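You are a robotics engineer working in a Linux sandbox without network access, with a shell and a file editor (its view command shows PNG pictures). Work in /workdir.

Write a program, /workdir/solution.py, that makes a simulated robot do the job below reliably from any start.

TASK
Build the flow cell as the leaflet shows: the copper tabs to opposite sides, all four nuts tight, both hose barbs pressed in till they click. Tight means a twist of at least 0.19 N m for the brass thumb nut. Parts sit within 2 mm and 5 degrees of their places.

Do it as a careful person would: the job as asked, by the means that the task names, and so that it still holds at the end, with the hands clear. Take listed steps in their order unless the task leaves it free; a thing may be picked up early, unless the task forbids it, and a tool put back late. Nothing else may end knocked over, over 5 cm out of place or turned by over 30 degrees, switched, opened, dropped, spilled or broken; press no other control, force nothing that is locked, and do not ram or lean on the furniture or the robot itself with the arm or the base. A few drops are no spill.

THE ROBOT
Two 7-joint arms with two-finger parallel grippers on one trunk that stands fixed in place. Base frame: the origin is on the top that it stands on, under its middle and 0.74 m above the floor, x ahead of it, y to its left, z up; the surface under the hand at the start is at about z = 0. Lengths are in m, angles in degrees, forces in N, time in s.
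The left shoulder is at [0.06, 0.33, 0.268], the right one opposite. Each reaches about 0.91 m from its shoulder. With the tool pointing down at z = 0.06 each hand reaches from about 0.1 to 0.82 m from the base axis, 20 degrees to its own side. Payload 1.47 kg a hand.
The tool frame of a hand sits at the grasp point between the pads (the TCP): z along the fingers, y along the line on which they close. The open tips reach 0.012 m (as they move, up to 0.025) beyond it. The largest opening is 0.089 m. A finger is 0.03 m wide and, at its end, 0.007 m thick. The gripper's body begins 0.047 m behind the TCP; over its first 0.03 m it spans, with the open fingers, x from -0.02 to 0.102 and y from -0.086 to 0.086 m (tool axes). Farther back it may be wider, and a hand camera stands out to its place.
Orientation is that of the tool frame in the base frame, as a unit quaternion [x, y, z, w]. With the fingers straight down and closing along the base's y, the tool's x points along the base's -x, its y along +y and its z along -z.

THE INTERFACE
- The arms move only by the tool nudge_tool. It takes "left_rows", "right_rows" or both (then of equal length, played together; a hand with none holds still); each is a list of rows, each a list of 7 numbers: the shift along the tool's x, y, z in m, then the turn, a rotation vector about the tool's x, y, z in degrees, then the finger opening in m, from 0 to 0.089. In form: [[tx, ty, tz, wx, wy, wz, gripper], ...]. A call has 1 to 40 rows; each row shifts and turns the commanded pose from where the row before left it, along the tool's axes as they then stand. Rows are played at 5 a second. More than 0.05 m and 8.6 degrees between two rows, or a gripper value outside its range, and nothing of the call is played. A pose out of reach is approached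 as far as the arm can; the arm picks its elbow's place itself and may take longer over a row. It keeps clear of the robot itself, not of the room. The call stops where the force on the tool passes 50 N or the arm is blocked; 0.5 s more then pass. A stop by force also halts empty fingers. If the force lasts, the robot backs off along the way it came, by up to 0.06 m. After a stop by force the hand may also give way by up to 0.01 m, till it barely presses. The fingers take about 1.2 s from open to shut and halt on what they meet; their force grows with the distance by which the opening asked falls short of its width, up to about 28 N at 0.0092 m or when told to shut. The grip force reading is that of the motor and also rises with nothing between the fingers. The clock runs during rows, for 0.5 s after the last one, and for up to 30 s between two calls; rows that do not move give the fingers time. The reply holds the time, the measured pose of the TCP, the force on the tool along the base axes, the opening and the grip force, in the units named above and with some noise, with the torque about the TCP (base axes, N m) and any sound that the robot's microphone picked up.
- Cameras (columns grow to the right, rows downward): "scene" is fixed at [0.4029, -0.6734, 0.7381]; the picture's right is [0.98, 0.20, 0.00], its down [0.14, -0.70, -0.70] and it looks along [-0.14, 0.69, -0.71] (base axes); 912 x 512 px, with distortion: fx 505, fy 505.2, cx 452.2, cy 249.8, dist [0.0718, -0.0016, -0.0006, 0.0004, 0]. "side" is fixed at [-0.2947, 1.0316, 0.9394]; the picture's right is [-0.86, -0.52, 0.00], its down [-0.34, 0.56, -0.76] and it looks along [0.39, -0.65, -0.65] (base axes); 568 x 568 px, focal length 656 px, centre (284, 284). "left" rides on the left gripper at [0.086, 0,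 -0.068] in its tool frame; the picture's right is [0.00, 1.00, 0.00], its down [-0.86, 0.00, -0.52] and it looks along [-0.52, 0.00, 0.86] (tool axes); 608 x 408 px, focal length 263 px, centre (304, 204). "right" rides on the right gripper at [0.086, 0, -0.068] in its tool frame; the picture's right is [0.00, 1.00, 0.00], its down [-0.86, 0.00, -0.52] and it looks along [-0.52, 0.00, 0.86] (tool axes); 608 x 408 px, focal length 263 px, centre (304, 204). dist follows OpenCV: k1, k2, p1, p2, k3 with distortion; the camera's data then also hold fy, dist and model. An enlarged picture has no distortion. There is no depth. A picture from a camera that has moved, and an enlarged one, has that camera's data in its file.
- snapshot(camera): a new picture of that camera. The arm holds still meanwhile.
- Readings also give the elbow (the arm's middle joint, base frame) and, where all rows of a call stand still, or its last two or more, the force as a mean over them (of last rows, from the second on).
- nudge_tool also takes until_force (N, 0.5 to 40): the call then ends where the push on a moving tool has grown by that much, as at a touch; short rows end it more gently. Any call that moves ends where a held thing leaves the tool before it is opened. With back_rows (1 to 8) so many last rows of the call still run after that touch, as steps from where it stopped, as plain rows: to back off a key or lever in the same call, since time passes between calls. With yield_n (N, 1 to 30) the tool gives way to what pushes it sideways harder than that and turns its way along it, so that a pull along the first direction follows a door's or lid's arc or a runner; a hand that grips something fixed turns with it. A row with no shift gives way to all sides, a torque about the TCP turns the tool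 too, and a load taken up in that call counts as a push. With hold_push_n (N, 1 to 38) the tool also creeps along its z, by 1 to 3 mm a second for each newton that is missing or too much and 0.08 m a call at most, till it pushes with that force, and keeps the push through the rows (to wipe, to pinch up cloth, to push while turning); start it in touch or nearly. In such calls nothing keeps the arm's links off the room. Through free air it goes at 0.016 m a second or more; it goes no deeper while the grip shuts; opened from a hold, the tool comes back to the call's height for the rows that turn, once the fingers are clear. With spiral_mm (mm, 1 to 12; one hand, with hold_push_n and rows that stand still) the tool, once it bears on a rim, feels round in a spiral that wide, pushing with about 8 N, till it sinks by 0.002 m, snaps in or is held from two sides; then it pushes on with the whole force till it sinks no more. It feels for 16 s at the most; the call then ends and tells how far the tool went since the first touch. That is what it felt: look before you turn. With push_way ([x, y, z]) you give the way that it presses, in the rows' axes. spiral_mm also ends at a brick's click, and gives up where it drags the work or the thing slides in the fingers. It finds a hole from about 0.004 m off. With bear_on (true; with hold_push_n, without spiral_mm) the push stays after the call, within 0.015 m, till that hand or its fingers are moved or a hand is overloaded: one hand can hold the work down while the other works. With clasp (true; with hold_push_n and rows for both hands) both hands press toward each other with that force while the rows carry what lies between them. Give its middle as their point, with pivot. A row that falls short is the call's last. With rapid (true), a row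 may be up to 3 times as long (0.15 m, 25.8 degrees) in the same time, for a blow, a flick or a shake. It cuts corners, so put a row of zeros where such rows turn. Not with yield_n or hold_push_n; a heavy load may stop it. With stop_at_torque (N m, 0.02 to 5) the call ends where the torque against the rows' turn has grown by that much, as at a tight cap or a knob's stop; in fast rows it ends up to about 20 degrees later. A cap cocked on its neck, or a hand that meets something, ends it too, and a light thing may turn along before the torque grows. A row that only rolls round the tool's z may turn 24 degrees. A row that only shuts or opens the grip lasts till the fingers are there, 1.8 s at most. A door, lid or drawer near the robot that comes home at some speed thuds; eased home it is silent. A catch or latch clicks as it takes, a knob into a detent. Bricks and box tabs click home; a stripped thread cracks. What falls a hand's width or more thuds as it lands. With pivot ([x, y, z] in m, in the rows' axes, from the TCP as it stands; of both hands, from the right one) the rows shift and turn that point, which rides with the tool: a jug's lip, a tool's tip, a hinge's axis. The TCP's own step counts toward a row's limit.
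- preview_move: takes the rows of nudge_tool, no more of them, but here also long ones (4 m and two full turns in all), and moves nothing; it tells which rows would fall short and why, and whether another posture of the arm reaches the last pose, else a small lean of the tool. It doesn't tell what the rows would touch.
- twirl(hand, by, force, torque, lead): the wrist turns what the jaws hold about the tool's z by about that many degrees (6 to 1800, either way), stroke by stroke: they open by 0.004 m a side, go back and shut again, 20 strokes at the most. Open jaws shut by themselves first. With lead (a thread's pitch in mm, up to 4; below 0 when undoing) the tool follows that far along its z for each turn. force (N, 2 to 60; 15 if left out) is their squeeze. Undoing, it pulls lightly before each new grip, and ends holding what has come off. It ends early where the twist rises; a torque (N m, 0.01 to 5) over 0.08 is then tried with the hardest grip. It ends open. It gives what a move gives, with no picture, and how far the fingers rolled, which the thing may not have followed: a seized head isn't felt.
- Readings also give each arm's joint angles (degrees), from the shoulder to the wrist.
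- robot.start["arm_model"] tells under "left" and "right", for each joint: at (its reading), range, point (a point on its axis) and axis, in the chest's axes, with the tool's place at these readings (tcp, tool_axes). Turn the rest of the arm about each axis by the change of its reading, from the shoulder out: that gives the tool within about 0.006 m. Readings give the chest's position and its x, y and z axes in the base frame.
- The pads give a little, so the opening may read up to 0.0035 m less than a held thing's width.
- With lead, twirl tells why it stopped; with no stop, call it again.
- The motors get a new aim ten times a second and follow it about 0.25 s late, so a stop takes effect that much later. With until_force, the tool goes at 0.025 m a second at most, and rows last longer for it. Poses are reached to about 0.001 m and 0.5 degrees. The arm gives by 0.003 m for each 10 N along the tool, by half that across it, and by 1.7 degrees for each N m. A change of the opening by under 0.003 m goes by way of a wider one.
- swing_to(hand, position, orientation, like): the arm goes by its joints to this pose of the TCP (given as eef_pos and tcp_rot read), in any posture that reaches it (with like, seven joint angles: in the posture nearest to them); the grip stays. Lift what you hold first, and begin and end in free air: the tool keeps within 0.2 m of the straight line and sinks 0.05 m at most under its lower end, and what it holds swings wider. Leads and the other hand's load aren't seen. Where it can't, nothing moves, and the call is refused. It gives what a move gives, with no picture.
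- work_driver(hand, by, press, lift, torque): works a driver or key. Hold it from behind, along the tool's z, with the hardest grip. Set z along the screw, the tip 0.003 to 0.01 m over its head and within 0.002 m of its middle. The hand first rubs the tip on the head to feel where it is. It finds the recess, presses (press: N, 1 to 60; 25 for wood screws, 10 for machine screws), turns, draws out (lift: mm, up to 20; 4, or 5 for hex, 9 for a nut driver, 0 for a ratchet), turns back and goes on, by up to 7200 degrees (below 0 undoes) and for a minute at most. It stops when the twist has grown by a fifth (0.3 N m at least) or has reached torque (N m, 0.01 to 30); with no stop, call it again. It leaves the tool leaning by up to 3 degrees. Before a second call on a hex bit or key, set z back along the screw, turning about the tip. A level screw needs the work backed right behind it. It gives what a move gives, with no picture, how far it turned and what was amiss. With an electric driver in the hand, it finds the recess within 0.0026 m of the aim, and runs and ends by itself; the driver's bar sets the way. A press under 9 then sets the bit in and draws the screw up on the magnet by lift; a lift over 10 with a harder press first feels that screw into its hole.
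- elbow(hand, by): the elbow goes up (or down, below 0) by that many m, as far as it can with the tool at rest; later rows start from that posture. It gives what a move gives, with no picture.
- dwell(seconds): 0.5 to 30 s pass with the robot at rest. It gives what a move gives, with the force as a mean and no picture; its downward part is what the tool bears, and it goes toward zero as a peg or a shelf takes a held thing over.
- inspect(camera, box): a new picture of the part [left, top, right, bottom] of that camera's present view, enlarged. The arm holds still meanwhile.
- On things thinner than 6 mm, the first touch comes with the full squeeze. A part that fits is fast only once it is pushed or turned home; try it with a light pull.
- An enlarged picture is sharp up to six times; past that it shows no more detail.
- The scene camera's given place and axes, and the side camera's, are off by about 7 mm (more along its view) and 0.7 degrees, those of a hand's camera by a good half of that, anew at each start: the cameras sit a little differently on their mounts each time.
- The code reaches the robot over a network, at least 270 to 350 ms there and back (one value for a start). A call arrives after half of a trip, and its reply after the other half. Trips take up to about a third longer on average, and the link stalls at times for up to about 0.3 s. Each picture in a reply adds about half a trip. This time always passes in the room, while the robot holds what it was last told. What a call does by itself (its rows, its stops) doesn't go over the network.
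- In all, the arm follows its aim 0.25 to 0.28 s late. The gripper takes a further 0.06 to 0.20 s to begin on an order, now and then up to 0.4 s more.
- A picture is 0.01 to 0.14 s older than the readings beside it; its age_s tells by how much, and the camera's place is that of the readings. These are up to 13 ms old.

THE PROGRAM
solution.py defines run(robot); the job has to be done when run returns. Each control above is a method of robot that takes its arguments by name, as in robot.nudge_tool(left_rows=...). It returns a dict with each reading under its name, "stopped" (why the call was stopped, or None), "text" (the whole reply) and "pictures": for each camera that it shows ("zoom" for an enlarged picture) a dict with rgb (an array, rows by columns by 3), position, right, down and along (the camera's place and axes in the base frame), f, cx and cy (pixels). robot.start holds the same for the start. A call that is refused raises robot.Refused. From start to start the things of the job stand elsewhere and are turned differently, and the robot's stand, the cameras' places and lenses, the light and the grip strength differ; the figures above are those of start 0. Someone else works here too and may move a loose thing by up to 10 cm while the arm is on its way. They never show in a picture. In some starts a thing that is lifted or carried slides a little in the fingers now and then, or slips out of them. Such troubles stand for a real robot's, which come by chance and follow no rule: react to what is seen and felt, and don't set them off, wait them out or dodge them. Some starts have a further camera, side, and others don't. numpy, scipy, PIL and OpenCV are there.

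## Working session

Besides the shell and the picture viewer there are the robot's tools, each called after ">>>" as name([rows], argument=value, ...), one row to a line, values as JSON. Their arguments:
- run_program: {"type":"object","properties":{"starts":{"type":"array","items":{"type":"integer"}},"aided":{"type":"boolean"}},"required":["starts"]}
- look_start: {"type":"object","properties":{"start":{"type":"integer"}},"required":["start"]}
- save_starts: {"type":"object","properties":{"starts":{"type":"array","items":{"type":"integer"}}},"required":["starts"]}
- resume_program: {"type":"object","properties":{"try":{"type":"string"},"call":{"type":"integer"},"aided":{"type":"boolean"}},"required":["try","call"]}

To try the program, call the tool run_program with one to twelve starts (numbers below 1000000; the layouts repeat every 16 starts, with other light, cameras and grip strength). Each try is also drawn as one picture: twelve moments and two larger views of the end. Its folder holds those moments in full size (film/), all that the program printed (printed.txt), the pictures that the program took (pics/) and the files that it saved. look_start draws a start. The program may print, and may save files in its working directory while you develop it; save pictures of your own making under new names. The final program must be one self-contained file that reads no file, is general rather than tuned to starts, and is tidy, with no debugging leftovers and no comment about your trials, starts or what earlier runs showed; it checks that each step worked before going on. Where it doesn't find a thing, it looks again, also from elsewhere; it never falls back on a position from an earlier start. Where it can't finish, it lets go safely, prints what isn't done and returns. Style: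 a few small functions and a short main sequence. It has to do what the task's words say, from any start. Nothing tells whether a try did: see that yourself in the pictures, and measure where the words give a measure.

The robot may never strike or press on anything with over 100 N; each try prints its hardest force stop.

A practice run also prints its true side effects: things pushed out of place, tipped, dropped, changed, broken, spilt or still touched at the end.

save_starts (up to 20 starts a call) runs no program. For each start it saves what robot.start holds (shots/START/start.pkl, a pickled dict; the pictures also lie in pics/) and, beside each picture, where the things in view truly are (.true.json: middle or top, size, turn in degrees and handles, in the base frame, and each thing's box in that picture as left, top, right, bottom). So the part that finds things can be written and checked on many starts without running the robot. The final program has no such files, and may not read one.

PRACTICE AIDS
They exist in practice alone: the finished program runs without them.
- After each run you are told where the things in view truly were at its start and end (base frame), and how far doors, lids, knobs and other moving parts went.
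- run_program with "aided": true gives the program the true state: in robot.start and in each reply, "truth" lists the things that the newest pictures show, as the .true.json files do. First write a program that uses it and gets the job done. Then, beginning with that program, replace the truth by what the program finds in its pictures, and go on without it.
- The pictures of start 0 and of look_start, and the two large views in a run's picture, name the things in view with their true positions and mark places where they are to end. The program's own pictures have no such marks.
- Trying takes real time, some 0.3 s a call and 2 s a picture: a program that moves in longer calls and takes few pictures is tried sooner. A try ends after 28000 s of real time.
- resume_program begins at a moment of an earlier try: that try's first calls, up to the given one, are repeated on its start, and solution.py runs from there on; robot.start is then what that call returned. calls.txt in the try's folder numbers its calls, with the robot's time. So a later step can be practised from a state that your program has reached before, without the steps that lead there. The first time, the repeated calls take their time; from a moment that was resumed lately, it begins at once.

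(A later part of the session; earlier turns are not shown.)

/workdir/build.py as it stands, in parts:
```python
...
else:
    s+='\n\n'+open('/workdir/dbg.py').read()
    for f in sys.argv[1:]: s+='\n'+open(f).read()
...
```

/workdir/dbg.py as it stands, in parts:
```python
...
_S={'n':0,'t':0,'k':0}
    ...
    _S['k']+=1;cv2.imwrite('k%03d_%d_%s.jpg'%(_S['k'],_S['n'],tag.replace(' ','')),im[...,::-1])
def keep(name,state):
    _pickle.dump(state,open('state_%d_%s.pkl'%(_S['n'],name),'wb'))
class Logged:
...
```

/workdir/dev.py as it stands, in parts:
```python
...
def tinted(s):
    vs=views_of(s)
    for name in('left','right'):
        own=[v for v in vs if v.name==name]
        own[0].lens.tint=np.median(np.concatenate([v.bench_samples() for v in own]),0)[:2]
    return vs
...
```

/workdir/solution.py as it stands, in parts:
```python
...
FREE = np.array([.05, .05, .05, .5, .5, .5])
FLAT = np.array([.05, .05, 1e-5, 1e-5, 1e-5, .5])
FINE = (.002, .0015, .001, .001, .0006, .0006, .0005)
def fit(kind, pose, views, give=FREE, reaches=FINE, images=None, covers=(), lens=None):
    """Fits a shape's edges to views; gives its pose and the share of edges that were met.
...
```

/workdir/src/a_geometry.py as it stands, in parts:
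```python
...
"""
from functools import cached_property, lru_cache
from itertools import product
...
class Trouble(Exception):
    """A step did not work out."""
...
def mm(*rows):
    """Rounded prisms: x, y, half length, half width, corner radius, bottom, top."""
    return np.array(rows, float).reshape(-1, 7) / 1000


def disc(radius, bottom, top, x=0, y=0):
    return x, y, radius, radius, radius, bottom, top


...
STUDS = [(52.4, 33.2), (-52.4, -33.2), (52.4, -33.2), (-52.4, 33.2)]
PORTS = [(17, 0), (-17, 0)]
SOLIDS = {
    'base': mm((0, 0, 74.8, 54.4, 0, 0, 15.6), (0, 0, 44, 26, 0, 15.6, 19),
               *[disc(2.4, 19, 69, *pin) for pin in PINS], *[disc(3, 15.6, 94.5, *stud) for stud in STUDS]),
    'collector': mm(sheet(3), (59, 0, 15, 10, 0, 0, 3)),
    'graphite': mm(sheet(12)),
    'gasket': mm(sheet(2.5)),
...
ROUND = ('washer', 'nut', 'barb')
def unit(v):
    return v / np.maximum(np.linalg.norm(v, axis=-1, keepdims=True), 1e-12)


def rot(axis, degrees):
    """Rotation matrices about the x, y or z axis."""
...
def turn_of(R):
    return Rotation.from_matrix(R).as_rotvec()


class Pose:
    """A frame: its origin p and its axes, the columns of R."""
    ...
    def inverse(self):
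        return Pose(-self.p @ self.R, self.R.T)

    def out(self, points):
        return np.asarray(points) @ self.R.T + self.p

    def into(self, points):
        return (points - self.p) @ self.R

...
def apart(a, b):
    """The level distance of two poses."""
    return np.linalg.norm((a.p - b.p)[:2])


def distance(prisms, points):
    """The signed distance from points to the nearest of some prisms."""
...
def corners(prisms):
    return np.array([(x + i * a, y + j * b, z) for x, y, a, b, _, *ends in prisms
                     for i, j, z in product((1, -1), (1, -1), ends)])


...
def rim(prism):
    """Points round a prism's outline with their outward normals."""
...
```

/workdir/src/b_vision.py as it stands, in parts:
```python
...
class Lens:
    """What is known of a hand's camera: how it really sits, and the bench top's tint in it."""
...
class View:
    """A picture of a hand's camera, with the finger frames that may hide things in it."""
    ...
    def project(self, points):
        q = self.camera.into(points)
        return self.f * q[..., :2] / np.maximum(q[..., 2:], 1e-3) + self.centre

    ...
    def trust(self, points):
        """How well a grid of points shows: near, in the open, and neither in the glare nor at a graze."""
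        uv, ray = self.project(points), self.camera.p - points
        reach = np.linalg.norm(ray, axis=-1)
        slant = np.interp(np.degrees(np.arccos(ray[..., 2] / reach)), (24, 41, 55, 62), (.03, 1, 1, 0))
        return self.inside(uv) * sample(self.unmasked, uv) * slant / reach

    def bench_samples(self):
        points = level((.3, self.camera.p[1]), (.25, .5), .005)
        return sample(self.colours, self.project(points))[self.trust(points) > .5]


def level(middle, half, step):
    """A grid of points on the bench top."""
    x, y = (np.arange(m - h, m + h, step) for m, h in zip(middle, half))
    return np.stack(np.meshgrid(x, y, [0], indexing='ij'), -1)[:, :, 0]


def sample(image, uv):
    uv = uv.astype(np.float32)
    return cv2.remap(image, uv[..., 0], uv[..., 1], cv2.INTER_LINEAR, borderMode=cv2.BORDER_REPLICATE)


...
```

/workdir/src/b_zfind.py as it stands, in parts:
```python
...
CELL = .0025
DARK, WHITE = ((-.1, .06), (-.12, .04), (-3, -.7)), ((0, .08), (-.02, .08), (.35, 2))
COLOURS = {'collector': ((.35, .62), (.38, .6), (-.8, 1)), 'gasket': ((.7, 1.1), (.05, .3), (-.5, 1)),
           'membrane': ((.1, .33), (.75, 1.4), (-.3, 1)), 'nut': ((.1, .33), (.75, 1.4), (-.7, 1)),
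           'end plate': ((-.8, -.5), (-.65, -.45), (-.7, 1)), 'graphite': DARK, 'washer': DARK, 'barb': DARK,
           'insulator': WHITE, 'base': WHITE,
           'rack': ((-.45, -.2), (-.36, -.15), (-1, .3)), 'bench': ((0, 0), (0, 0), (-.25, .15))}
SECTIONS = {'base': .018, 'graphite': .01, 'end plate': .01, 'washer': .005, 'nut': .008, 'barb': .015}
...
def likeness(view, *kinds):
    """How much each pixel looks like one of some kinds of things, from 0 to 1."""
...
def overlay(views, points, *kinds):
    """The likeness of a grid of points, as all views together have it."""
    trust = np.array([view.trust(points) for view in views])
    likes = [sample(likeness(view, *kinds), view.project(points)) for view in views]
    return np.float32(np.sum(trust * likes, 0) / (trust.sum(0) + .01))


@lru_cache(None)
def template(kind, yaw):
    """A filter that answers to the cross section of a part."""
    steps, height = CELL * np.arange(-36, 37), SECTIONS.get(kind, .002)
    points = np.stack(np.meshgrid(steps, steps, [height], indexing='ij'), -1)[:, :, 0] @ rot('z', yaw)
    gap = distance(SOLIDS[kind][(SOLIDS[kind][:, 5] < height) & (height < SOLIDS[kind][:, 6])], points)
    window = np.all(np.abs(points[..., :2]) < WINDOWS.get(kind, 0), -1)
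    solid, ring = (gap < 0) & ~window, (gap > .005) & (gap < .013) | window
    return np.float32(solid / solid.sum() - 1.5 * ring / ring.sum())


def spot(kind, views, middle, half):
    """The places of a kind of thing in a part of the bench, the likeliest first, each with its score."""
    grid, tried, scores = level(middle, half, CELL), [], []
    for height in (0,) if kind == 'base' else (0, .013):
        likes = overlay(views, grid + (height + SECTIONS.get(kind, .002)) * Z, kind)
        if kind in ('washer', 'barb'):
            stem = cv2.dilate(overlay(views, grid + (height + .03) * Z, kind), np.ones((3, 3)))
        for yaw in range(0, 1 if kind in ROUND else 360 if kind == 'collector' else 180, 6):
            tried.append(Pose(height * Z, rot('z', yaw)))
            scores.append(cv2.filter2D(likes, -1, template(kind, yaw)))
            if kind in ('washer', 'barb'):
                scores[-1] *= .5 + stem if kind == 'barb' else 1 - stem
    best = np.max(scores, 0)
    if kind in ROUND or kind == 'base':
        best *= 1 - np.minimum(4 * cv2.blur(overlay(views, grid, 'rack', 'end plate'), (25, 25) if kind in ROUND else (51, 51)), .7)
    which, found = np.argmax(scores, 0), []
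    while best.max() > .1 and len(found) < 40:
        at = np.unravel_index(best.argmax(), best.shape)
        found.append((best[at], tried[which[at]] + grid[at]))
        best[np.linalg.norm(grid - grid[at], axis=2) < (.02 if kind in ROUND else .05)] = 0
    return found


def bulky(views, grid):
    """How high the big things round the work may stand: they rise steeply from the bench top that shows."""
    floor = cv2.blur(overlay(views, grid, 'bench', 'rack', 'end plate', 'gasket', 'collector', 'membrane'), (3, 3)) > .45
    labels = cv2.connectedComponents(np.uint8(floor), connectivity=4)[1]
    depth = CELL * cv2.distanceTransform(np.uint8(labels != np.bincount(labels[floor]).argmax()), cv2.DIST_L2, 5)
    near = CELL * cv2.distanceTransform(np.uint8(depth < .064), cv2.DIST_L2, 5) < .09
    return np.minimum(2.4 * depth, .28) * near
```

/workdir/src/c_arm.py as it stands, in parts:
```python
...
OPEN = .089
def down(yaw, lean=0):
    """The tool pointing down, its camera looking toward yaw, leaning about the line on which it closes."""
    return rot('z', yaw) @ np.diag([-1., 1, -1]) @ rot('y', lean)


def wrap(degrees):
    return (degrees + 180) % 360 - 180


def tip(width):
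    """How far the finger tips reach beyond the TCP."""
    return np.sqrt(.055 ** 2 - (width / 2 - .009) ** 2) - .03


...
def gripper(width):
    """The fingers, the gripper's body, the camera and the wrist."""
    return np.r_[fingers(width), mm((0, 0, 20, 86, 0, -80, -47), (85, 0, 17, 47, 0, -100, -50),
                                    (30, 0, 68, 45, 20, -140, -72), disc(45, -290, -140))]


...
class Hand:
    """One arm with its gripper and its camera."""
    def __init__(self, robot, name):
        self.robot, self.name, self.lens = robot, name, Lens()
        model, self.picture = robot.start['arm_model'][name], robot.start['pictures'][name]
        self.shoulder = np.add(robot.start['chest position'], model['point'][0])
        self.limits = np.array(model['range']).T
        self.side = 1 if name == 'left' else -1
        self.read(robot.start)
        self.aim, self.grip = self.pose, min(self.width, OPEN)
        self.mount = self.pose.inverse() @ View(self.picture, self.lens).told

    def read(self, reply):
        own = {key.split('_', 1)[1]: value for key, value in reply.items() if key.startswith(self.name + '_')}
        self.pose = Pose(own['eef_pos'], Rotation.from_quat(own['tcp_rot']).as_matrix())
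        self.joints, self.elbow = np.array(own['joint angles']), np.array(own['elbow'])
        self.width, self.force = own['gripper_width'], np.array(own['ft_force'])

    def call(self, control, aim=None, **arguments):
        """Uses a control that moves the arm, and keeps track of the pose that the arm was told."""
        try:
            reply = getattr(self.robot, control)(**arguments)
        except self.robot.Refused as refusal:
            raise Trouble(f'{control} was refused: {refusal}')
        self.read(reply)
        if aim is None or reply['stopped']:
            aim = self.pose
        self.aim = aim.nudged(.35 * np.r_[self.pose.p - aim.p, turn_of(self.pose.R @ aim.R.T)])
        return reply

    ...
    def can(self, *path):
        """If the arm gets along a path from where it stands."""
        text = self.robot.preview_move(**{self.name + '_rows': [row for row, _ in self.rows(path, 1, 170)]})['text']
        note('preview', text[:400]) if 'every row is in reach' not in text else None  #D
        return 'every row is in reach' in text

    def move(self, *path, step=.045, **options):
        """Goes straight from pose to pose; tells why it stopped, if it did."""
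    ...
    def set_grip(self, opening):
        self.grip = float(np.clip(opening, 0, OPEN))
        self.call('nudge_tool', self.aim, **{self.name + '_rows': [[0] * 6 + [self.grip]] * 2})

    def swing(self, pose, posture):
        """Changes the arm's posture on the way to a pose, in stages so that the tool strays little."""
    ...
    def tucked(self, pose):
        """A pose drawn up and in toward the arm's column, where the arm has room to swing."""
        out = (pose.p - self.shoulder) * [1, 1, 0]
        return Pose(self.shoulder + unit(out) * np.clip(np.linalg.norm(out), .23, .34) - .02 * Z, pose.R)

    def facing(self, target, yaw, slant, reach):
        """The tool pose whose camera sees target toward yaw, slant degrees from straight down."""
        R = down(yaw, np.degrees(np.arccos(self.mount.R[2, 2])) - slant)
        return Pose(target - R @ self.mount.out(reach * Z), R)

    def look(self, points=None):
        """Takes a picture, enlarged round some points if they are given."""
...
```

```bash
cd /workdir; git init -q 2>/dev/null; mv src/b_zfind.py src/c_finding.py; mv src/c_arm.py src/d_arm.py; mv src/d_task.py src/e_bench.py; sed -i 's/\[a-d\]_/[a-f]_/' dev.py
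python3 - <<'E'
s=open('src/a_geometry.py').read()
s=s.replace("from functools import","from contextlib import suppress\nfrom functools import")
s+='''

@lru_cache(None)
def cloud(kind):
    """Points all over a shape."""
    points = []
    for prism in SOLIDS[kind]:
        outline, centre = rim(tuple(prism))[0][::2], prism[:2] @ [X, Y]
        points += [outline + height * Z for height in np.arange(prism[6], prism[5] - 1e-6, -.012)]
        points += [centre + (outline - centre) * s + prism[6] * Z for s in np.arange(0, 1, .007 / prism[3])]
    return np.concatenate(points)


def middle(kind):
    return SOLIDS[kind][:, 6].max() / 2 * Z


def levelled(pose):
    """A pose set level, if it is nearly so."""
    return Pose(pose.p, rot('z', pose.yaw)) if pose.R[2, 2] > .996 else pose
'''
open('src/a_geometry.py','w').write(s)

s=open('src/c_finding.py').read()
a=s.index('def spot(');b=s.index('def bulky(')
s=s[:a]+'''def spot(kind, views, grid, heights=(0, .013)):
    """The places of a kind of thing on a part of the bench, the likeliest first, each with its score."""
    tried, scores, found = [], [], []
    for height in heights:
        likes, factor = overlay(views, grid + (height + SECTIONS.get(kind, .002)) * Z, kind), 1
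        if COLOURS[kind] is DARK and kind in ROUND:
            stem = cv2.dilate(overlay(views, grid + (height + .03) * Z, kind), np.ones((3, 3)))
            factor = .5 + stem if kind == 'barb' else 1 - stem * (len(views) > 1)
        for yaw in range(0, 1 if kind in ROUND else 360 if kind == 'collector' else 180, 6):
            tried.append(Pose(height * Z, rot('z', yaw)))
            scores.append(cv2.filter2D(likes, -1, template(kind, yaw)) * factor)
    best, which = np.max(scores, 0), np.argmax(scores, 0)
    if kind in (*ROUND, 'base') and max(heights) < .02:
        best *= 1 - np.minimum(4 * cv2.blur(overlay(views, grid, 'rack', 'end plate'), (25, 25) if kind in ROUND else (51, 51)), .7)
    while best.max() > .12 and len(found) < 40:
        at = np.unravel_index(best.argmax(), best.shape)
        found.append((best[at], tried[which[at]] + grid[at]))
        best[np.linalg.norm(grid - grid[at], axis=2) < (.02 if kind in ROUND else .05)] = 0
    return found


def estimate(kind, rough, wide, close, covers):
    """Fits a part's pose, first to its colour, then to its edges; a round one may also lean or lie."""
    maps, found = [likeness(view, kind) for view in wide], []
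    leans = [rot('z', yaw) @ rot('y', tilt) for tilt in (35, 90) for yaw in range(0, 360, 45)]
    for lean in [np.eye(3)] + leans * (kind in ROUND):
        pose = rough @ Pose(middle(kind) - lean @ middle(kind), lean)
        give = FREE if found or kind not in ROUND else FREE * [1, 1, 1, .01, .01, .01]
        pose = fit(kind, pose, wide, give, (.012, .01, .008, .006, .004, .003, .003), maps, covers)[0]
        pose = fit(kind, pose, close, give, (.003, .003, .002), covers=covers)[0]
        pose, share = fit(kind, pose, close, FREE, covers=covers)
        found.append((share - .05 * bool(found), pose))
        if share > .7:
            break
    share, pose = max(found, key=lambda item: item[0])
    return levelled(pose), share


'''+s[b:]+'''

def clutter(views, kind, pose):
    """Low things round a part on the bench top: where no view shows that top."""
    grid = level(pose.p[:2], (.08, .08), CELL) + .005 * Z
    clear = np.max([sample(likeness(view, 'bench'), view.project(grid)) * (view.trust(grid) > .1) for view in views], 0)
    points = grid[(clear < .45) & (pose.out(middle(kind))[2] < middle(kind)[2] + .007)] + .005 * Z
    return points[distance(SOLIDS[kind], pose.into(points)) > .007]
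'''
open('src/c_finding.py','w').write(s)
E
cat > src/e_bench.py <<'E'
# ---------------------------------------------------------------- what is known of the bench

GRIPS = {'collector': (.052, -.002), 'graphite': (.052, .004), 'gasket': (.052, -.002),
         'membrane': (.052, -.0015), 'insulator': (.052, -.001), 'end plate': (.034, .0135),
         'washer': (.016, .001), 'nut': (.0256, .0075), 'barb': (.014, .011)}
PLAY = .01
WHOLE_BENCH = level((.36, .05), (.42, 1), CELL)


class Thing:
    """A part, with the low things round it that the fingers should avoid."""

    def __init__(self, kind, pose):
        self.kind, self.pose, self.snags = kind, pose, np.zeros((0, 3))

    @property
    def middle(self):
        return self.pose.out(middle(self.kind))

    @property
    def cloud(self):
        return self.pose.out(cloud(self.kind))

    def gap(self, points):
        """How far points are from it, seen from above."""
        return np.linalg.norm(self.cloud[:, :2] - points[..., None, :2], axis=-1).min(-1)


def grasp(kind, spin, lean=0, slide=0):
    """The tool's pose in the frame of a part that it holds."""
    width, height = GRIPS[kind]
    R = down(spin, lean)
    pad = np.array([-.01 * np.sign(np.round(R[2, 0], 3)), 0, tip(width)])
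    return Pose([slide, 0, height + .005 * abs(R[2, 0])] - R @ pad, R)


def backed(pose, by):
    return pose @ Pose(-by * Z)


def clearance(pose, prisms, points):
    """How far some prisms that ride on the tool stay from points."""
    near = points[np.linalg.norm((points - pose.p)[:, :2], axis=1) < .26]
    return distance(prisms, pose.into(near)).min(initial=.15)


def by_cost(items):
    return sorted(items, key=lambda item: item[0])


class Bench:
    """The hands, the things round them, and the ways between these."""

    def __init__(self, robot):
        self.hands, self.able, self.busy = [Hand(robot, 'left'), Hand(robot, 'right')], [], None
        self.base, self.built, self.loose, self.absent, self.wanted = None, [], [], [], []
        self.tall = self.vacant = np.zeros((0, 3))
        self.load, self.held, self.surveys = None, None, 0

    def obstacles(self, but=None):
        things = [thing for thing in (self.base, *self.built, *self.loose) if thing and thing is not but]
        return np.concatenate([self.tall, *[thing.cloud for thing in things]])

    def covers(self, near=None):
        """What stands on the base and may hide things; for a part, the base and its neighbours too."""
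        things = self.built + ([self.base, *self.loose] if near else [])
        return [(thing.pose, SOLIDS[thing.kind]) for thing in things
                if not near or thing is not near and apart(thing.pose, near.pose) < .15]

    def move_base(self, pose):
        shift = pose @ self.base.pose.inverse()
        for thing in (self.base, *self.built):
            thing.pose = shift @ thing.pose

    def plausible(self, kind, pose, but=None):
        """If a thing may lie somewhere: not in a place that something else is known to take."""
        others = [thing for thing in (*self.loose, *self.absent) if thing is not but and thing.kind == kind]
        if any(apart(thing.pose, pose) < (.015 if kind in ROUND else .04) for thing in others):
            return False
        others = [thing for thing in self.loose if thing is not but and kind in ROUND]
        others += [thing for thing in self.built if thing.kind in ROUND and kind in ROUND and thing.pose.p[2] > pose.p[2] - .007]
        others += [self.base] if self.base and pose.p[2] < .02 else []
        return (all(thing.gap(pose.p) > .007 for thing in others)
                and np.linalg.norm(self.tall[:, :2] - pose.p[:2], axis=1).min(initial=1) > .01)

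    def park(self, hand):
        bearing = 65 * hand.side
        self.travel(hand, Pose(hand.shoulder + rot('z', bearing) @ [.32, 0, .08], down(bearing + 180)), alone=False)

    def travel(self, hand, goal, *then, alone=True):
        """Takes a hand through free air to goal, in a posture from which it can go on to further poses."""
        if alone and self.busy is not hand:
            self.park(self.hands[hand is self.hands[0]])
            self.busy = hand
        load, points = self.load, self.obstacles(self.load)
        girth = 80 if load and load.kind not in ROUND else 50
        body = np.r_[gripper(hand.width)[6:], mm(disc(girth, -47, 42 if load else 26))]
        postures = hand.postures((goal, *then)[-1])[0]
        others = [posture for posture in postures if np.abs(posture - postures[0]).max() > 90]
        twisted = not load and len(postures) > 0 and bool(abs(hand.joints[4]) > 100 > abs(postures[0][4]))
        for posture in [None][twisted:] + list(postures[:1]) + others[:1]:
            if posture is not None:
                hand.shift(hand.aim + .05 * Z, hand.tucked(hand.aim))
                with suppress(Trouble):
                    hand.swing(hand.tucked(goal), posture)
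            for height in (0, .1, .13, .17, .22, .28, .34):
                route = hand.route(goal, height)
                if len(route) < 5 or min(clearance(pose, body, points) for pose in route[1:-1]) > .01:
                    break
            if hand.can(route[0], *route[-2:0:-4][::-1], goal, *then):
                return hand.shift(*route)
        raise Trouble(f'the {hand.name} hand finds no way')

    def free(self, hand, pose, width, points, gap):
        """If the gripper has room at a pose."""
        shape = gripper(width)
        posts = [(arm.shoulder, .068 if arm is hand else .13) for arm in self.hands] + [(.268 * Z, .05)]
        return (all(clearance(pose, shape, top + np.arange(-.26, .08, .02)[:, None] * Z) > room for top, room in posts)
                and pose.out(corners(shape[6:]))[:, 2].min() > .02 and clearance(pose, shape, points) > gap)

    def viewpoint(self, hand, target, slant, reach, taken=(), aside=0):
        """A handy tool pose for a look at target, if it can be from another side than those taken."""
        points, found = self.obstacles(), []
        screens = points[(points[:, 2] > target[2] + .025) & (np.linalg.norm(points - target, axis=1) < reach)]
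        for yaw in range(0, 360, 20):
            pose = hand.facing(target + rot('z', yaw) @ Y * aside, yaw, slant, reach)
            cost = hand.strain(pose)
            if cost < 3 and self.free(hand, pose, OPEN, points, .02):
                off_line = np.linalg.norm(np.cross(screens - target, unit((pose @ hand.mount).p - target)), axis=1)
                cost += 2 * (off_line.min(initial=1) < .02) + abs(wrap(pose.yaw - hand.pose.yaw)) / 200
                found.append((cost - min([70] + [abs(wrap(pose.yaw - other.yaw)) for other in taken]) / 15, pose))
        if not found:
            raise Trouble(f'the {hand.name} hand has no place to look from')
        return by_cost(found)[0][1]

    def deliveries(self, hand, thing, held, target, spins=()):
        """The poses that a held part can be given at target, the handiest first, with their cost."""
        points, width, found = self.obstacles(thing), GRIPS[thing.kind][0] + .006, []
        points = points[points[:, 2] > target.p[2] + .004]
        for spin in spins or range(0, 360, 20 if thing.kind in ROUND else 360 if thing.kind == 'collector' else 180):
            pose = target @ Pose(R=rot('z', spin))
            tool = pose @ held.inverse()
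            strain = hand.strain(tool, tool + .07 * Z)
            if strain < 4 and self.free(hand, tool + .002 * Z, width, points, .001):
                found.append((strain + 100 * max(.006 - clearance(tool, gripper(width), points), 0), pose))
        return by_cost(found)

    def plans(self, thing, target):
        """Ways to take a thing up, the best first: the hand, and its tool's pose in the thing's frame."""
        kind, points, width, found = thing.kind, self.obstacles(thing), GRIPS[thing.kind][0] + PLAY, []
        spins = range(0, 360, 15 if kind in ROUND else 180)
        slides = (0, .012, -.012, .024, -.024) if SOLIDS[kind][0, 2] == .044 else (0,)
        for lean, hand in product((0, 15, -15, 30, -30, 45, -45), self.able):
            if found and by_cost(found)[0][0] < abs(lean) / 10:
                break
            delivery = {}
            for spin, slide in product(spins, slides):
                hold = grasp(kind, spin, lean, slide)
                tool = thing.pose @ hold
                cost = abs(lean) / 10 + 60 * abs(slide) + (tool.tilt / 40) ** 2 + .4 * (hand is not self.busy)
                cost += hand.strain(tool, backed(tool, .07))
                if cost > 12 or tool.R[2, 2] > -.6 or not self.free(hand, tool, width, points, -.002):
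                    continue
                key = kind in ROUND or (spin, slide)
                if key not in delivery:
                    ways = self.deliveries(hand, thing, hold.inverse(), target) if target else [(0, None)]
                    delivery[key] = ways[0][0] if ways else 5
                gap = clearance(tool, gripper(width), np.r_[points, thing.snags])
                found.append((cost + delivery[key] + 150 * max(.008 - gap, 0) + 2 * (gap < 0), hand, hold))
        return [plan[1:] for plan in by_cost(found)]
E
cat > src/f_steps.py <<'E'
# ---------------------------------------------------------------- looking

SWEEPS = {'left': ((90, (.1, .3, .5, .7, .9)), (-90, (.4, .2, 0))), 'right': ((-90, (-.2, -.4, -.6)), (90, (-.3, -.1, .1)))}


def survey(bench):
    """Takes pictures along the whole bench, each time from other places, and maps what is free of it."""
    offset, views = ((.36, 0, 0), (.31, -.06, 0), (.4, .05, 0))[bench.surveys % 3], []
    bench.surveys += 1
    for hand in sorted(bench.hands, key=lambda hand: hand is not bench.busy):
        hand.grip, own = OPEN, []
        for yaw, places in SWEEPS[hand.name]:
            for y in places:
                with suppress(Trouble):
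                    bench.travel(hand, hand.facing(offset + y * Y, yaw, 41, .48))
                    own.append(hand.look())
        if own:
            hand.lens.tint = np.median(np.concatenate([view.bench_samples() for view in own]), 0)[:2]
        views += own
    chart(bench, views)
    return views


def chart(bench, views):
    """Notes where big things stand and where the bench top is vacant."""
    heights = bulky(views, WHOLE_BENCH)
    bench.tall = (WHOLE_BENCH + heights[..., None] * Z)[::4, ::4][heights[::4, ::4] > 0]
    room = cv2.distanceTransform(np.uint8(overlay(views, WHOLE_BENCH, 'bench') > .6), cv2.DIST_L2, 5) * CELL
    bench.vacant = WHOLE_BENCH[::8, ::8][room[::8, ::8] > .06]


def calibrate(bench, hand):
    """Looks at the base from several sides: tells where it is, and how the hand's camera sits."""
    views, places, pose = [], [], bench.base.pose
    for slant, reach, aside in ((36, .22, .07), (48, .25, 0), (36, .22, -.07), (26, .2, 0), (40, .21, 0)):
        with suppress(Trouble):
            places.append(bench.viewpoint(hand, pose.p + .04 * Z, slant, reach, places, aside))
    if len(places) < 4:
        return
    for place in sorted(places, key=lambda place: wrap(place.yaw - hand.bearing(place))):
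        with suppress(Trouble):
            bench.travel(hand, place)
            views.append(hand.look(bench.base.cloud))
    for reaches in ((.01, .008, .006, .005, .004), (.004, .003, .003, .002), FINE, FINE):
        pose, share = fit('base', pose, views, FLAT, reaches, lens=hand.lens)
    note('calibrated', hand.name, len(views), pose, share, hand.lens.error.p * 1e3, np.degrees(turn_of(hand.lens.error.R)) * 10)  #D
    dump('calib', views=views, start=bench.base.pose)  #D
    if share > .6 and len(views) > 3:
        bench.base.pose = pose
        bench.able.append(hand)
    else:
        hand.lens.error = Pose()


def find_base(bench):
    """Finds the base, with its x axis to the robot's left, and calibrates the cameras on it."""
    for _ in range(3):
        views = survey(bench)
        bench.base = None
        for pose in [pose for _, pose in spot('base', views, WHOLE_BENCH, (0,)) if bench.plausible('base', pose)][:2]:
            bench.base = Thing('base', pose)
            for hand in sorted(bench.hands, key=lambda hand: hand is not bench.busy):
                calibrate(bench, hand)
            if bench.able:
                return views
    raise Trouble('the base is not found')


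def list_parts(bench, views):
    """Lists the parts that are still wanted where the views show them."""
    chart(bench, views)
    bench.loose = []
    for kind in sorted(set(bench.wanted), key=lambda kind: (kind in ROUND, kind)):
        found = spot(kind, views, WHOLE_BENCH)
        for cost, pose in by_cost([(-score * (1 if apart(pose, bench.base.pose) < .65 else .4), pose) for score, pose in found]):
            if sum(thing.kind == kind for thing in bench.loose) < bench.wanted.count(kind) and bench.plausible(kind, pose):
                bench.loose.append(Thing(kind, pose))
                note('listed', kind, pose, -cost)  #D


def measure(bench, thing, target=None):
    """Looks at a thing from two sides, follows it if it was moved, and fits its pose."""
    plans = bench.plans(thing, target)
    hand = plans[0][0] if plans else min(bench.able, key=lambda hand: abs(apart(Pose(hand.shoulder), thing.pose) - .4))
    hand.grip, places, wide, close = OPEN, [], [], []
    heights = np.arange(0, .1 if thing.pose.p[2] > .018 + .005 else .02, .013)
    grid, expected = level(thing.middle[:2], (.16, .16), CELL), thing.pose
    for _ in range(2):
        places.append(bench.viewpoint(hand, thing.middle, 42, .27, places))
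        bench.travel(hand, places[-1])
        wide.append(hand.look())
        found = [(score * (3 * apart(pose, expected) - 1), pose) for score, pose in spot(thing.kind, wide, grid, heights)
                 if bench.plausible(thing.kind, pose, thing)]
        note('sighted', thing.kind, by_cost(found)[:3])  #D
        thing.pose = by_cost(found)[0][1] if found else expected
        close.append(hand.look(thing.cloud))
    dump(thing.kind, wide=wide, close=close, rough=thing.pose, expected=expected, covers=bench.covers(thing))  #D
    kinds = ('washer', 'barb') if thing.kind in ('washer', 'barb') else (thing.kind,)
    fits = [(*estimate(kind, thing.pose, wide, close, bench.covers(thing)), kind) for kind in kinds]
    pose, share, kind = max(fits, key=lambda item: item[1])
    note('measured', fits)  #D
    for view in close: sketch(kind, view, [(kind, pose)], bench.covers(thing))  #D
    if not found or share < .35:
        bench.loose.remove(thing)
        bench.absent.append(Thing(thing.kind, expected))
        raise Trouble('it is not where it seemed to be')
    thing.pose, thing.snags = pose, np.r_[thing.snags, clutter(wide, kind, pose)]
    if kind != thing.kind:
        thing.kind = kind
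        raise Trouble(f'it is a {kind}')
    return close


def sight_cell(bench, hand, thing):
    """Measures the base anew, and a part on or over it; tells how well that part was made out."""
    view = hand.look(np.r_[thing.cloud, bench.base.cloud])
    covers = [(other.pose, SOLIDS[other.kind]) for other in bench.built if other is not thing]
    base, seen = fit('base', bench.base.pose, [view], FLAT, (.004, .003) + FINE, covers=covers + [(thing.pose, SOLIDS[thing.kind])])
    dump('cell', view=view, base=bench.base.pose, kind=thing.kind, pose=thing.pose, covers=covers)  #D
    if seen > .45:
        bench.move_base(base)
    covers = bench.covers(thing)
    pose = fit(thing.kind, thing.pose, [view], FREE / 10, (.004, .003, .003), covers=covers)[0]
    pose, share = fit(thing.kind, pose, [view], FREE / 10, covers=covers)
    note('cell', thing.kind, bench.base.pose.inverse() @ pose, share, 'moved', np.linalg.norm(pose.p - thing.pose.p) * 1e3, 'base', base, seen)  #D
    sketch('cell' + thing.kind, view, [(thing.kind, pose), ('base', base)])  #D
    if seen <= .45:
        raise Trouble('the base is not made out')
    if share > .5:
        thing.pose = levelled(Pose(pose.p, pose.R))
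    return share > .5


# ---------------------------------------------------------------- handling

def lower(hand, goal, force=4):
    """Goes to goal by touch, the last of the way slowly; tells how far before it the hand was stopped."""
    if np.linalg.norm(goal.p - hand.aim.p) < .008 or not hand.move(backed(goal, .005), step=.004, until_force=force):
        hand.move(goal, step=.001, until_force=force)
    return (goal.p - hand.pose.p) @ goal.R[:, 2]


def rise(hand, height):
    hand.shift(hand.aim + .01 * Z, step=.005)
    hand.shift(hand.aim + max(.02, height - hand.aim.p[2]) * Z)


def take(bench, thing, target, views):
    """Grips a measured thing and lifts it."""
    kind, width = thing.kind, GRIPS[thing.kind][0]
    for hand, hold in bench.plans(thing, target)[:5]:
        hand.grip = width + PLAY
        note('plan', hand.name, hold, thing.pose @ hold)  #D
        with suppress(Trouble):
            bench.travel(hand, backed(thing.pose @ hold, .075), thing.pose @ hold)
            break
    else:
        raise Trouble('no hand gets at it')
    view = hand.look(thing.cloud)
    pose, share = fit(kind, thing.pose, [view], FREE / 30, covers=bench.covers(thing))
    note('hover', pose, share)  #D
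    sketch('hover' + kind, view, [(kind, pose)], bench.covers(thing))  #D
    if share < .4 or apart(pose, thing.pose) > .003:
        raise Trouble('it has moved')
    tool = thing.pose @ hold
    hand.shift(backed(tool, .024))
    early = lower(hand, tool)
    note('early', early * 1e3)  #D
    if early > .0035:
        thing.snags = np.r_[thing.snags, hand.pose.out([(0, side * (width / 2 + .008), tip(width) - .003) for side in (1, -1)])]
        raise Trouble('the fingers meet something beside it')
    if early > .001:
        hand.move(backed(hand.aim, .0005))
    hand.set_grip(0)
    if abs(hand.width - width) > .004:
        hand.set_grip(width + PLAY)
        raise Trouble('the fingers missed it')
    bench.load, bench.held = thing, Pose(hand.pose.into(thing.pose.p) * [1, 0, 1], hold.R.T)
    hand.shift(backed(hand.aim, .01), step=.005)
    hand.shift(hand.aim + .025 * Z)


def release(bench, hand, height):
    """Lets go of the load and takes the hand up."""
    bench.load.pose, width = hand.pose @ bench.held, GRIPS[bench.load.kind][0]
    bench.load.snags, bench.load = np.zeros((0, 3)), None
    hand.set_grip(width + .006)
    hand.shift(backed(hand.aim, .012), step=.005)
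    hand.shift(hand.aim + max(.04, height - hand.aim.p[2]) * Z)


def set_down(bench):
    """Puts the load on a vacant piece of the bench, near the base."""
    hand, thing, found = bench.busy, bench.load, []
    places = bench.vacant
    for other in bench.loose:
        places = places[other.gap(places) > .06] if other is not thing else places
    cost = np.linalg.norm(places - bench.base.pose.p, axis=1) + .5 * np.linalg.norm(places - hand.pose.p, axis=1)
    cost += 3 * sum(np.maximum(.28 - np.linalg.norm((places - arm.shoulder)[:, :2], axis=1), 0) for arm in bench.hands)
    cost += 3 * np.maximum(.22 - places[:, 0], 0) + 3 * np.maximum(places[:, 0] - bench.base.pose.p[0] - .12, 0)
    for i in np.argsort(cost)[:40:2]:
        ways = bench.deliveries(hand, thing, bench.held, Pose(places[i]), range(0, 360, 30))
        found += [(5 * cost[i] + way, pose) for way, pose in ways[:1]]
    if not found:
        raise Trouble('there is no room to put it down')
    tool = by_cost(found)[0][1] @ bench.held.inverse()
    note('set down', by_cost(found)[0])  #D
    bench.travel(hand, tool + .04 * Z, tool)
    lower(hand, tool + -.003 * Z)
    release(bench, hand, 0)


def insert(bench, seat, entry):
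    """Brings the load over its pins or its hole, lines it up by sight and lowers it by touch."""
    hand, thing = bench.busy, bench.load

    def tool(height, offset=(0, 0)):
        return bench.base.pose @ Pose([*(seat.p[:2] + offset), height], seat.R) @ bench.held.inverse()

    def height():
        return (hand.pose @ bench.held).p[2]

    def line_up():
        thing.pose = hand.pose @ bench.held
        if hand.width < GRIPS[thing.kind][0] - .006 or not sight_cell(bench, hand, thing):
            raise Trouble('it is no longer well held')
        bench.held = hand.pose.inverse() @ thing.pose

    bench.travel(hand, tool(.112), tool(seat.p[2]))
    line_up()
    for offset in np.array([(0, 0), (0, 0), (1, 0), (-1, 0), (0, 1), (0, -1)]) * .0008:
        if hand.move(tool(entry + .006), step=.01, until_force=6) and height() > entry + .008:
            raise Trouble('something is in the way')
        line_up()
        for _ in range(3):
            hand.move(tool(entry + .002, offset))
            if apart(hand.pose, tool(entry, offset)) < .0005:
                break
        hand.move(tool(entry - .005, offset), step=.001, until_force=8)
        note('entry', bench.base.pose.inverse() @ hand.pose @ bench.held, offset * 1e3)  #D
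        if height() < entry - .0035:
            break
    else:
        raise Trouble('it does not go in')
    if height() - seat.p[2] > .009:
        hand.move(tool(seat.p[2] + .005), step=.003, until_force=10)
    for force in (8, 14, 22) if thing.kind == 'barb' else (5,):
        hand.move(tool(seat.p[2] - .002 - force / 4000), step=.001, until_force=force)
        if hand.clicked:
            break
    note('seated', bench.base.pose.inverse() @ hand.pose @ bench.held, hand.clicked)  #D
    if height() > seat.p[2] + (.001 if thing.kind == 'barb' and not hand.clicked else .005):
        raise Trouble('it does not go down')
    release(bench, hand, .15)
    thing.pose = bench.base.pose @ seat


def in_place(bench, thing, seat):
    """If a measured thing sits where it belongs."""
    pose = bench.base.pose.inverse() @ thing.pose
    turn = abs(wrap(pose.yaw - seat.yaw))
    turn = 0 if thing.kind in ROUND else turn if thing.kind == 'collector' else min(turn, 180 - turn)
    return apart(pose, seat) < .002 and abs(pose.p[2] - seat.p[2]) < .0018 and pose.tilt < 5 and turn < 4


def recover(bench):
    """After a mishap: puts down what is still held, and gets the hand clear."""
    hand, thing = bench.busy, bench.load
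    if thing:
        with suppress(Trouble):
            hand.set_grip(0)
            if hand.width > .004:
                rise(hand, hand.aim.p[2] + (.112 - (hand.pose @ bench.held).p[2]) * (bench.base.gap(hand.pose.p) < .03))
                return set_down(bench)
        if bench.load:
            with suppress(Trouble):
                if hand.width > .004:
                    lower(hand, hand.aim + -(hand.pose @ bench.held).p[2] * Z)
                release(bench, hand, .15)
            bench.load, thing.pose = None, Pose([*thing.pose.p[:2], .035], rot('z', thing.pose.yaw))
    elif hand.pose.p[2] < .13:
        with suppress(Trouble):
            hand.shift(backed(hand.aim, .03), step=.01)
            rise(hand, .12)


def persist(bench, what, step, *arguments):
    """Repeats a step till it has worked."""
    for _ in range(8):
        try:
            if step(bench, *arguments):
                return
        except Trouble as trouble:
            print(f'{what}: {trouble}')
            note('TROUBLE', what, trouble)  #D
            recover(bench)
    raise Trouble(f'{what} did not work')


def uncover(bench, thing):
    """Lays a graphite plate flat on the bench if it lies on other things."""
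    if thing in bench.loose:
        views = measure(bench, thing)
        if thing.pose.tilt > 5 or thing.pose.p[2] > .005:
            take(bench, thing, None, views)
            set_down(bench)
            bench.stale = True
    return True


def install(bench, kind, seat, entry):
    """One try at fetching a part and putting it in its place."""
    if not any(thing.kind == kind for thing in bench.loose):
        list_parts(bench, survey(bench))
    thing = max(bench.loose, key=lambda thing: (thing.kind == kind, thing.pose.p[2] > .023), default=None)
    if not thing or thing.kind != kind:
        raise Trouble('none is in sight')
    note('====', kind, thing.pose)  #D
    views = measure(bench, thing, bench.base.pose @ seat)
    if not in_place(bench, thing, seat):
        take(bench, thing, bench.base.pose @ seat, views)
        ways = bench.deliveries(bench.busy, thing, bench.held, bench.base.pose @ seat)
        if not ways:
            return set_down(bench)
        insert(bench, bench.base.pose.inverse() @ ways[0][1], entry)
        if not sight_cell(bench, bench.busy, thing) or not in_place(bench, thing, seat):
            raise Trouble('it is not seen in its place')
    thing.pose = bench.base.pose @ seat
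    bench.loose.remove(thing)
    bench.wanted.remove(kind)
    bench.built.append(thing)
    return True


def screw(bench, nut, torque):
    """Turns a nut down till its twist reaches torque; notes how far it still went."""
    ways, points = [], bench.obstacles(nut)
    for hand in bench.able:
        holds = [grasp('nut', spin) for spin in range(0, 360, 30)]
        strains = [min(hand.strain(nut.pose @ hold), 6) for hold in holds]
        ways += [(strain + 2 * np.mean(strains) + .5 * (hand is not bench.busy), hand, hold) for strain, hold in zip(strains, holds)
                 if bench.free(hand, nut.pose @ hold + .002 * Z, .036, points, 0)]
    if not ways:
        raise Trouble('no hand gets at it')
    _, hand, hold = by_cost(ways)[0]
    hand.grip, nut.rolled = .036, 0
    bench.travel(hand, nut.pose @ hold + .03 * Z, nut.pose @ hold)
    for _ in range(5):
        stud = bench.base.pose.into(nut.pose.p)
        sight_cell(bench, hand, nut)
        nut.pose = bench.base.pose @ Pose([*stud[:2], np.clip(nut.pose.p[2], .0822, .089)])
        if lower(hand, Pose((nut.pose @ hold).p, rot('z', hand.pose.yaw - 180) @ down(0))) > .003:
            raise Trouble('the fingers do not get round it')
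        reply = hand.call('twirl', hand=hand.name, by=1500, lead=1, force=15, torque=torque)
        hand.grip, nut.rolled = .036, nut.rolled + reply['fingers rolled']
        nut.pose.p[2] = max(nut.pose.p[2] - reply['fingers rolled'] / 360e3, .0825)
        if reply['stopped']:
            break
    rise(hand, .15)
    if 'twist' not in str(reply['stopped']) or nut.pose.p[2] > .0845:
        raise Trouble(f'it is not down ({reply["stopped"]})')
    return True
E
cat > src/g_main.py <<'E'
# ---------------------------------------------------------------- the job

def seat(height, place=(0, 0), yaw=0):
    return Pose(np.array([*place, height]) / 1000, rot('z', yaw))


PLATES = [('collector', seat(19), .069), ('graphite', seat(22), .069), ('gasket', seat(34), .069),
          ('membrane', seat(36.5), .069), ('gasket', seat(40.5), .069), ('graphite', seat(43), .069),
          ('collector', seat(55, yaw=180), .069), ('insulator', seat(58), .069), ('end plate', seat(63), .0945)]
WASHERS = [('washer', seat(75, stud), .0945) for stud in STUDS]
NUTS = [('nut', seat(88.6, stud), .0945) for stud in STUDS]
BARBS = [('barb', seat(80.5, port), .089) for port in PORTS]
SNUG, TIGHT = .05, .25


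def prepare(bench):
    """Finds the base and the parts, and takes the graphite plates off what they may cover."""
    list_parts(bench, find_base(bench))
    bench.stale = False
    for thing in [thing for thing in bench.loose if thing.kind == 'graphite']:
        persist(bench, 'uncovering the parts', uncover, thing)
    if bench.stale:
        list_parts(bench, survey(bench))


def tighten(bench):
    """Runs the nuts down, then tightens them crosswise till none turns any more."""
    nuts = [thing for thing in bench.built if thing.kind == 'nut']
    for torque in (SNUG, TIGHT, TIGHT, TIGHT, TIGHT):
        for nut in nuts:
            persist(bench, 'turning a nut', screw, nut, torque)
        if torque == TIGHT and max(nut.rolled for nut in nuts) < 45:
            break


def put_in(bench, parts):
    for part in parts:
        persist(bench, f'putting in the {part[0]}', install, *part)


def run(robot):
    robot = Logged(robot)  #D
    bench, tight = Bench(robot), False
    bench.wanted = [kind for kind, _, _ in PLATES + WASHERS + NUTS + BARBS]
    try:
        prepare(bench)
        put_in(bench, PLATES + WASHERS + NUTS)
        tighten(bench)
        tight = True
        put_in(bench, BARBS)
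        print('The flow cell is built.')
    except Trouble as trouble:
        print(f'Stopped: {trouble}. Not put in: {", ".join(bench.wanted)}.' + ' The nuts are not tight.' * (not tight))
    for hand in bench.hands:
        with suppress(Trouble):
            bench.park(hand)
E
python3 - <<'E'
s=open('/workdir/src/d_arm.py').read()
s=s.replace("        self.aim, self.grip = self.pose, min(self.width, OPEN)\n","        self.aim, self.grip, self.clicked = self.pose, min(self.width, OPEN), False\n")
s=s.replace("        self.read(reply)\n        if aim is None","        self.read(reply)\n        self.clicked = 'snap' in str(reply.get('heard'))\n        if aim is None")
open('/workdir/src/d_arm.py','w').write(s)
s=open('/workdir/dbg.py').read()
s=s.replace("def keep(","""def _plain(x):
    if isinstance(x,View): return ('V',cv2.imencode('.png',x.rgb)[1],_plain(x.told),_plain(x.lens.error),x.lens.tint,x.f,x.centre,_plain(x.fingers))
    if isinstance(x,Pose): return ('P',x.p,x.R)
    if isinstance(x,(list,tuple)): return [_plain(y) for y in x]
    return x
def dump(tag,**kw):
    _pickle.dump({k:_plain(v) for k,v in kw.items()},open('d%04d_%s.pkl'%(_S['n'],tag.replace(' ','')),'wb'))
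def keep(""")
open('/workdir/dbg.py','w').write(s)
E
cat >> dev.py <<'E'
def _rich(x):
    if isinstance(x,tuple) and x[0]=='P': return Pose(x[1],x[2])
    if isinstance(x,tuple) and x[0]=='V':
        _,png,told,err,tint,f,c,fing=x;told=_rich(told);l=Lens();l.error=_rich(err);l.tint=tint;R=told.R
        return View(dict(right=R[:,0],down=R[:,1],along=R[:,2],position=told.p,f=f,cx=c[0]+.5,cy=c[1]+.5,rgb=cv2.imdecode(png,-1)),l,_rich(fing))
    if isinstance(x,list): return [_rich(y) for y in x]
    return x
def undump(f): return {k:_rich(v) for k,v in pickle.load(open(f,'rb')).items()}
def note(*a): pass
def sketch(*a): pass
def dump(*a,**k): pass
E
python3 build.py && grep -n "heard" -r runs/018_start0/log.txt | head -2 | cut -c1-80
```

```text
47:428 758s     r nudge 13 {'until_force': 8} (309.1 97.3 117.0 y180.0 t0.4) F [
```

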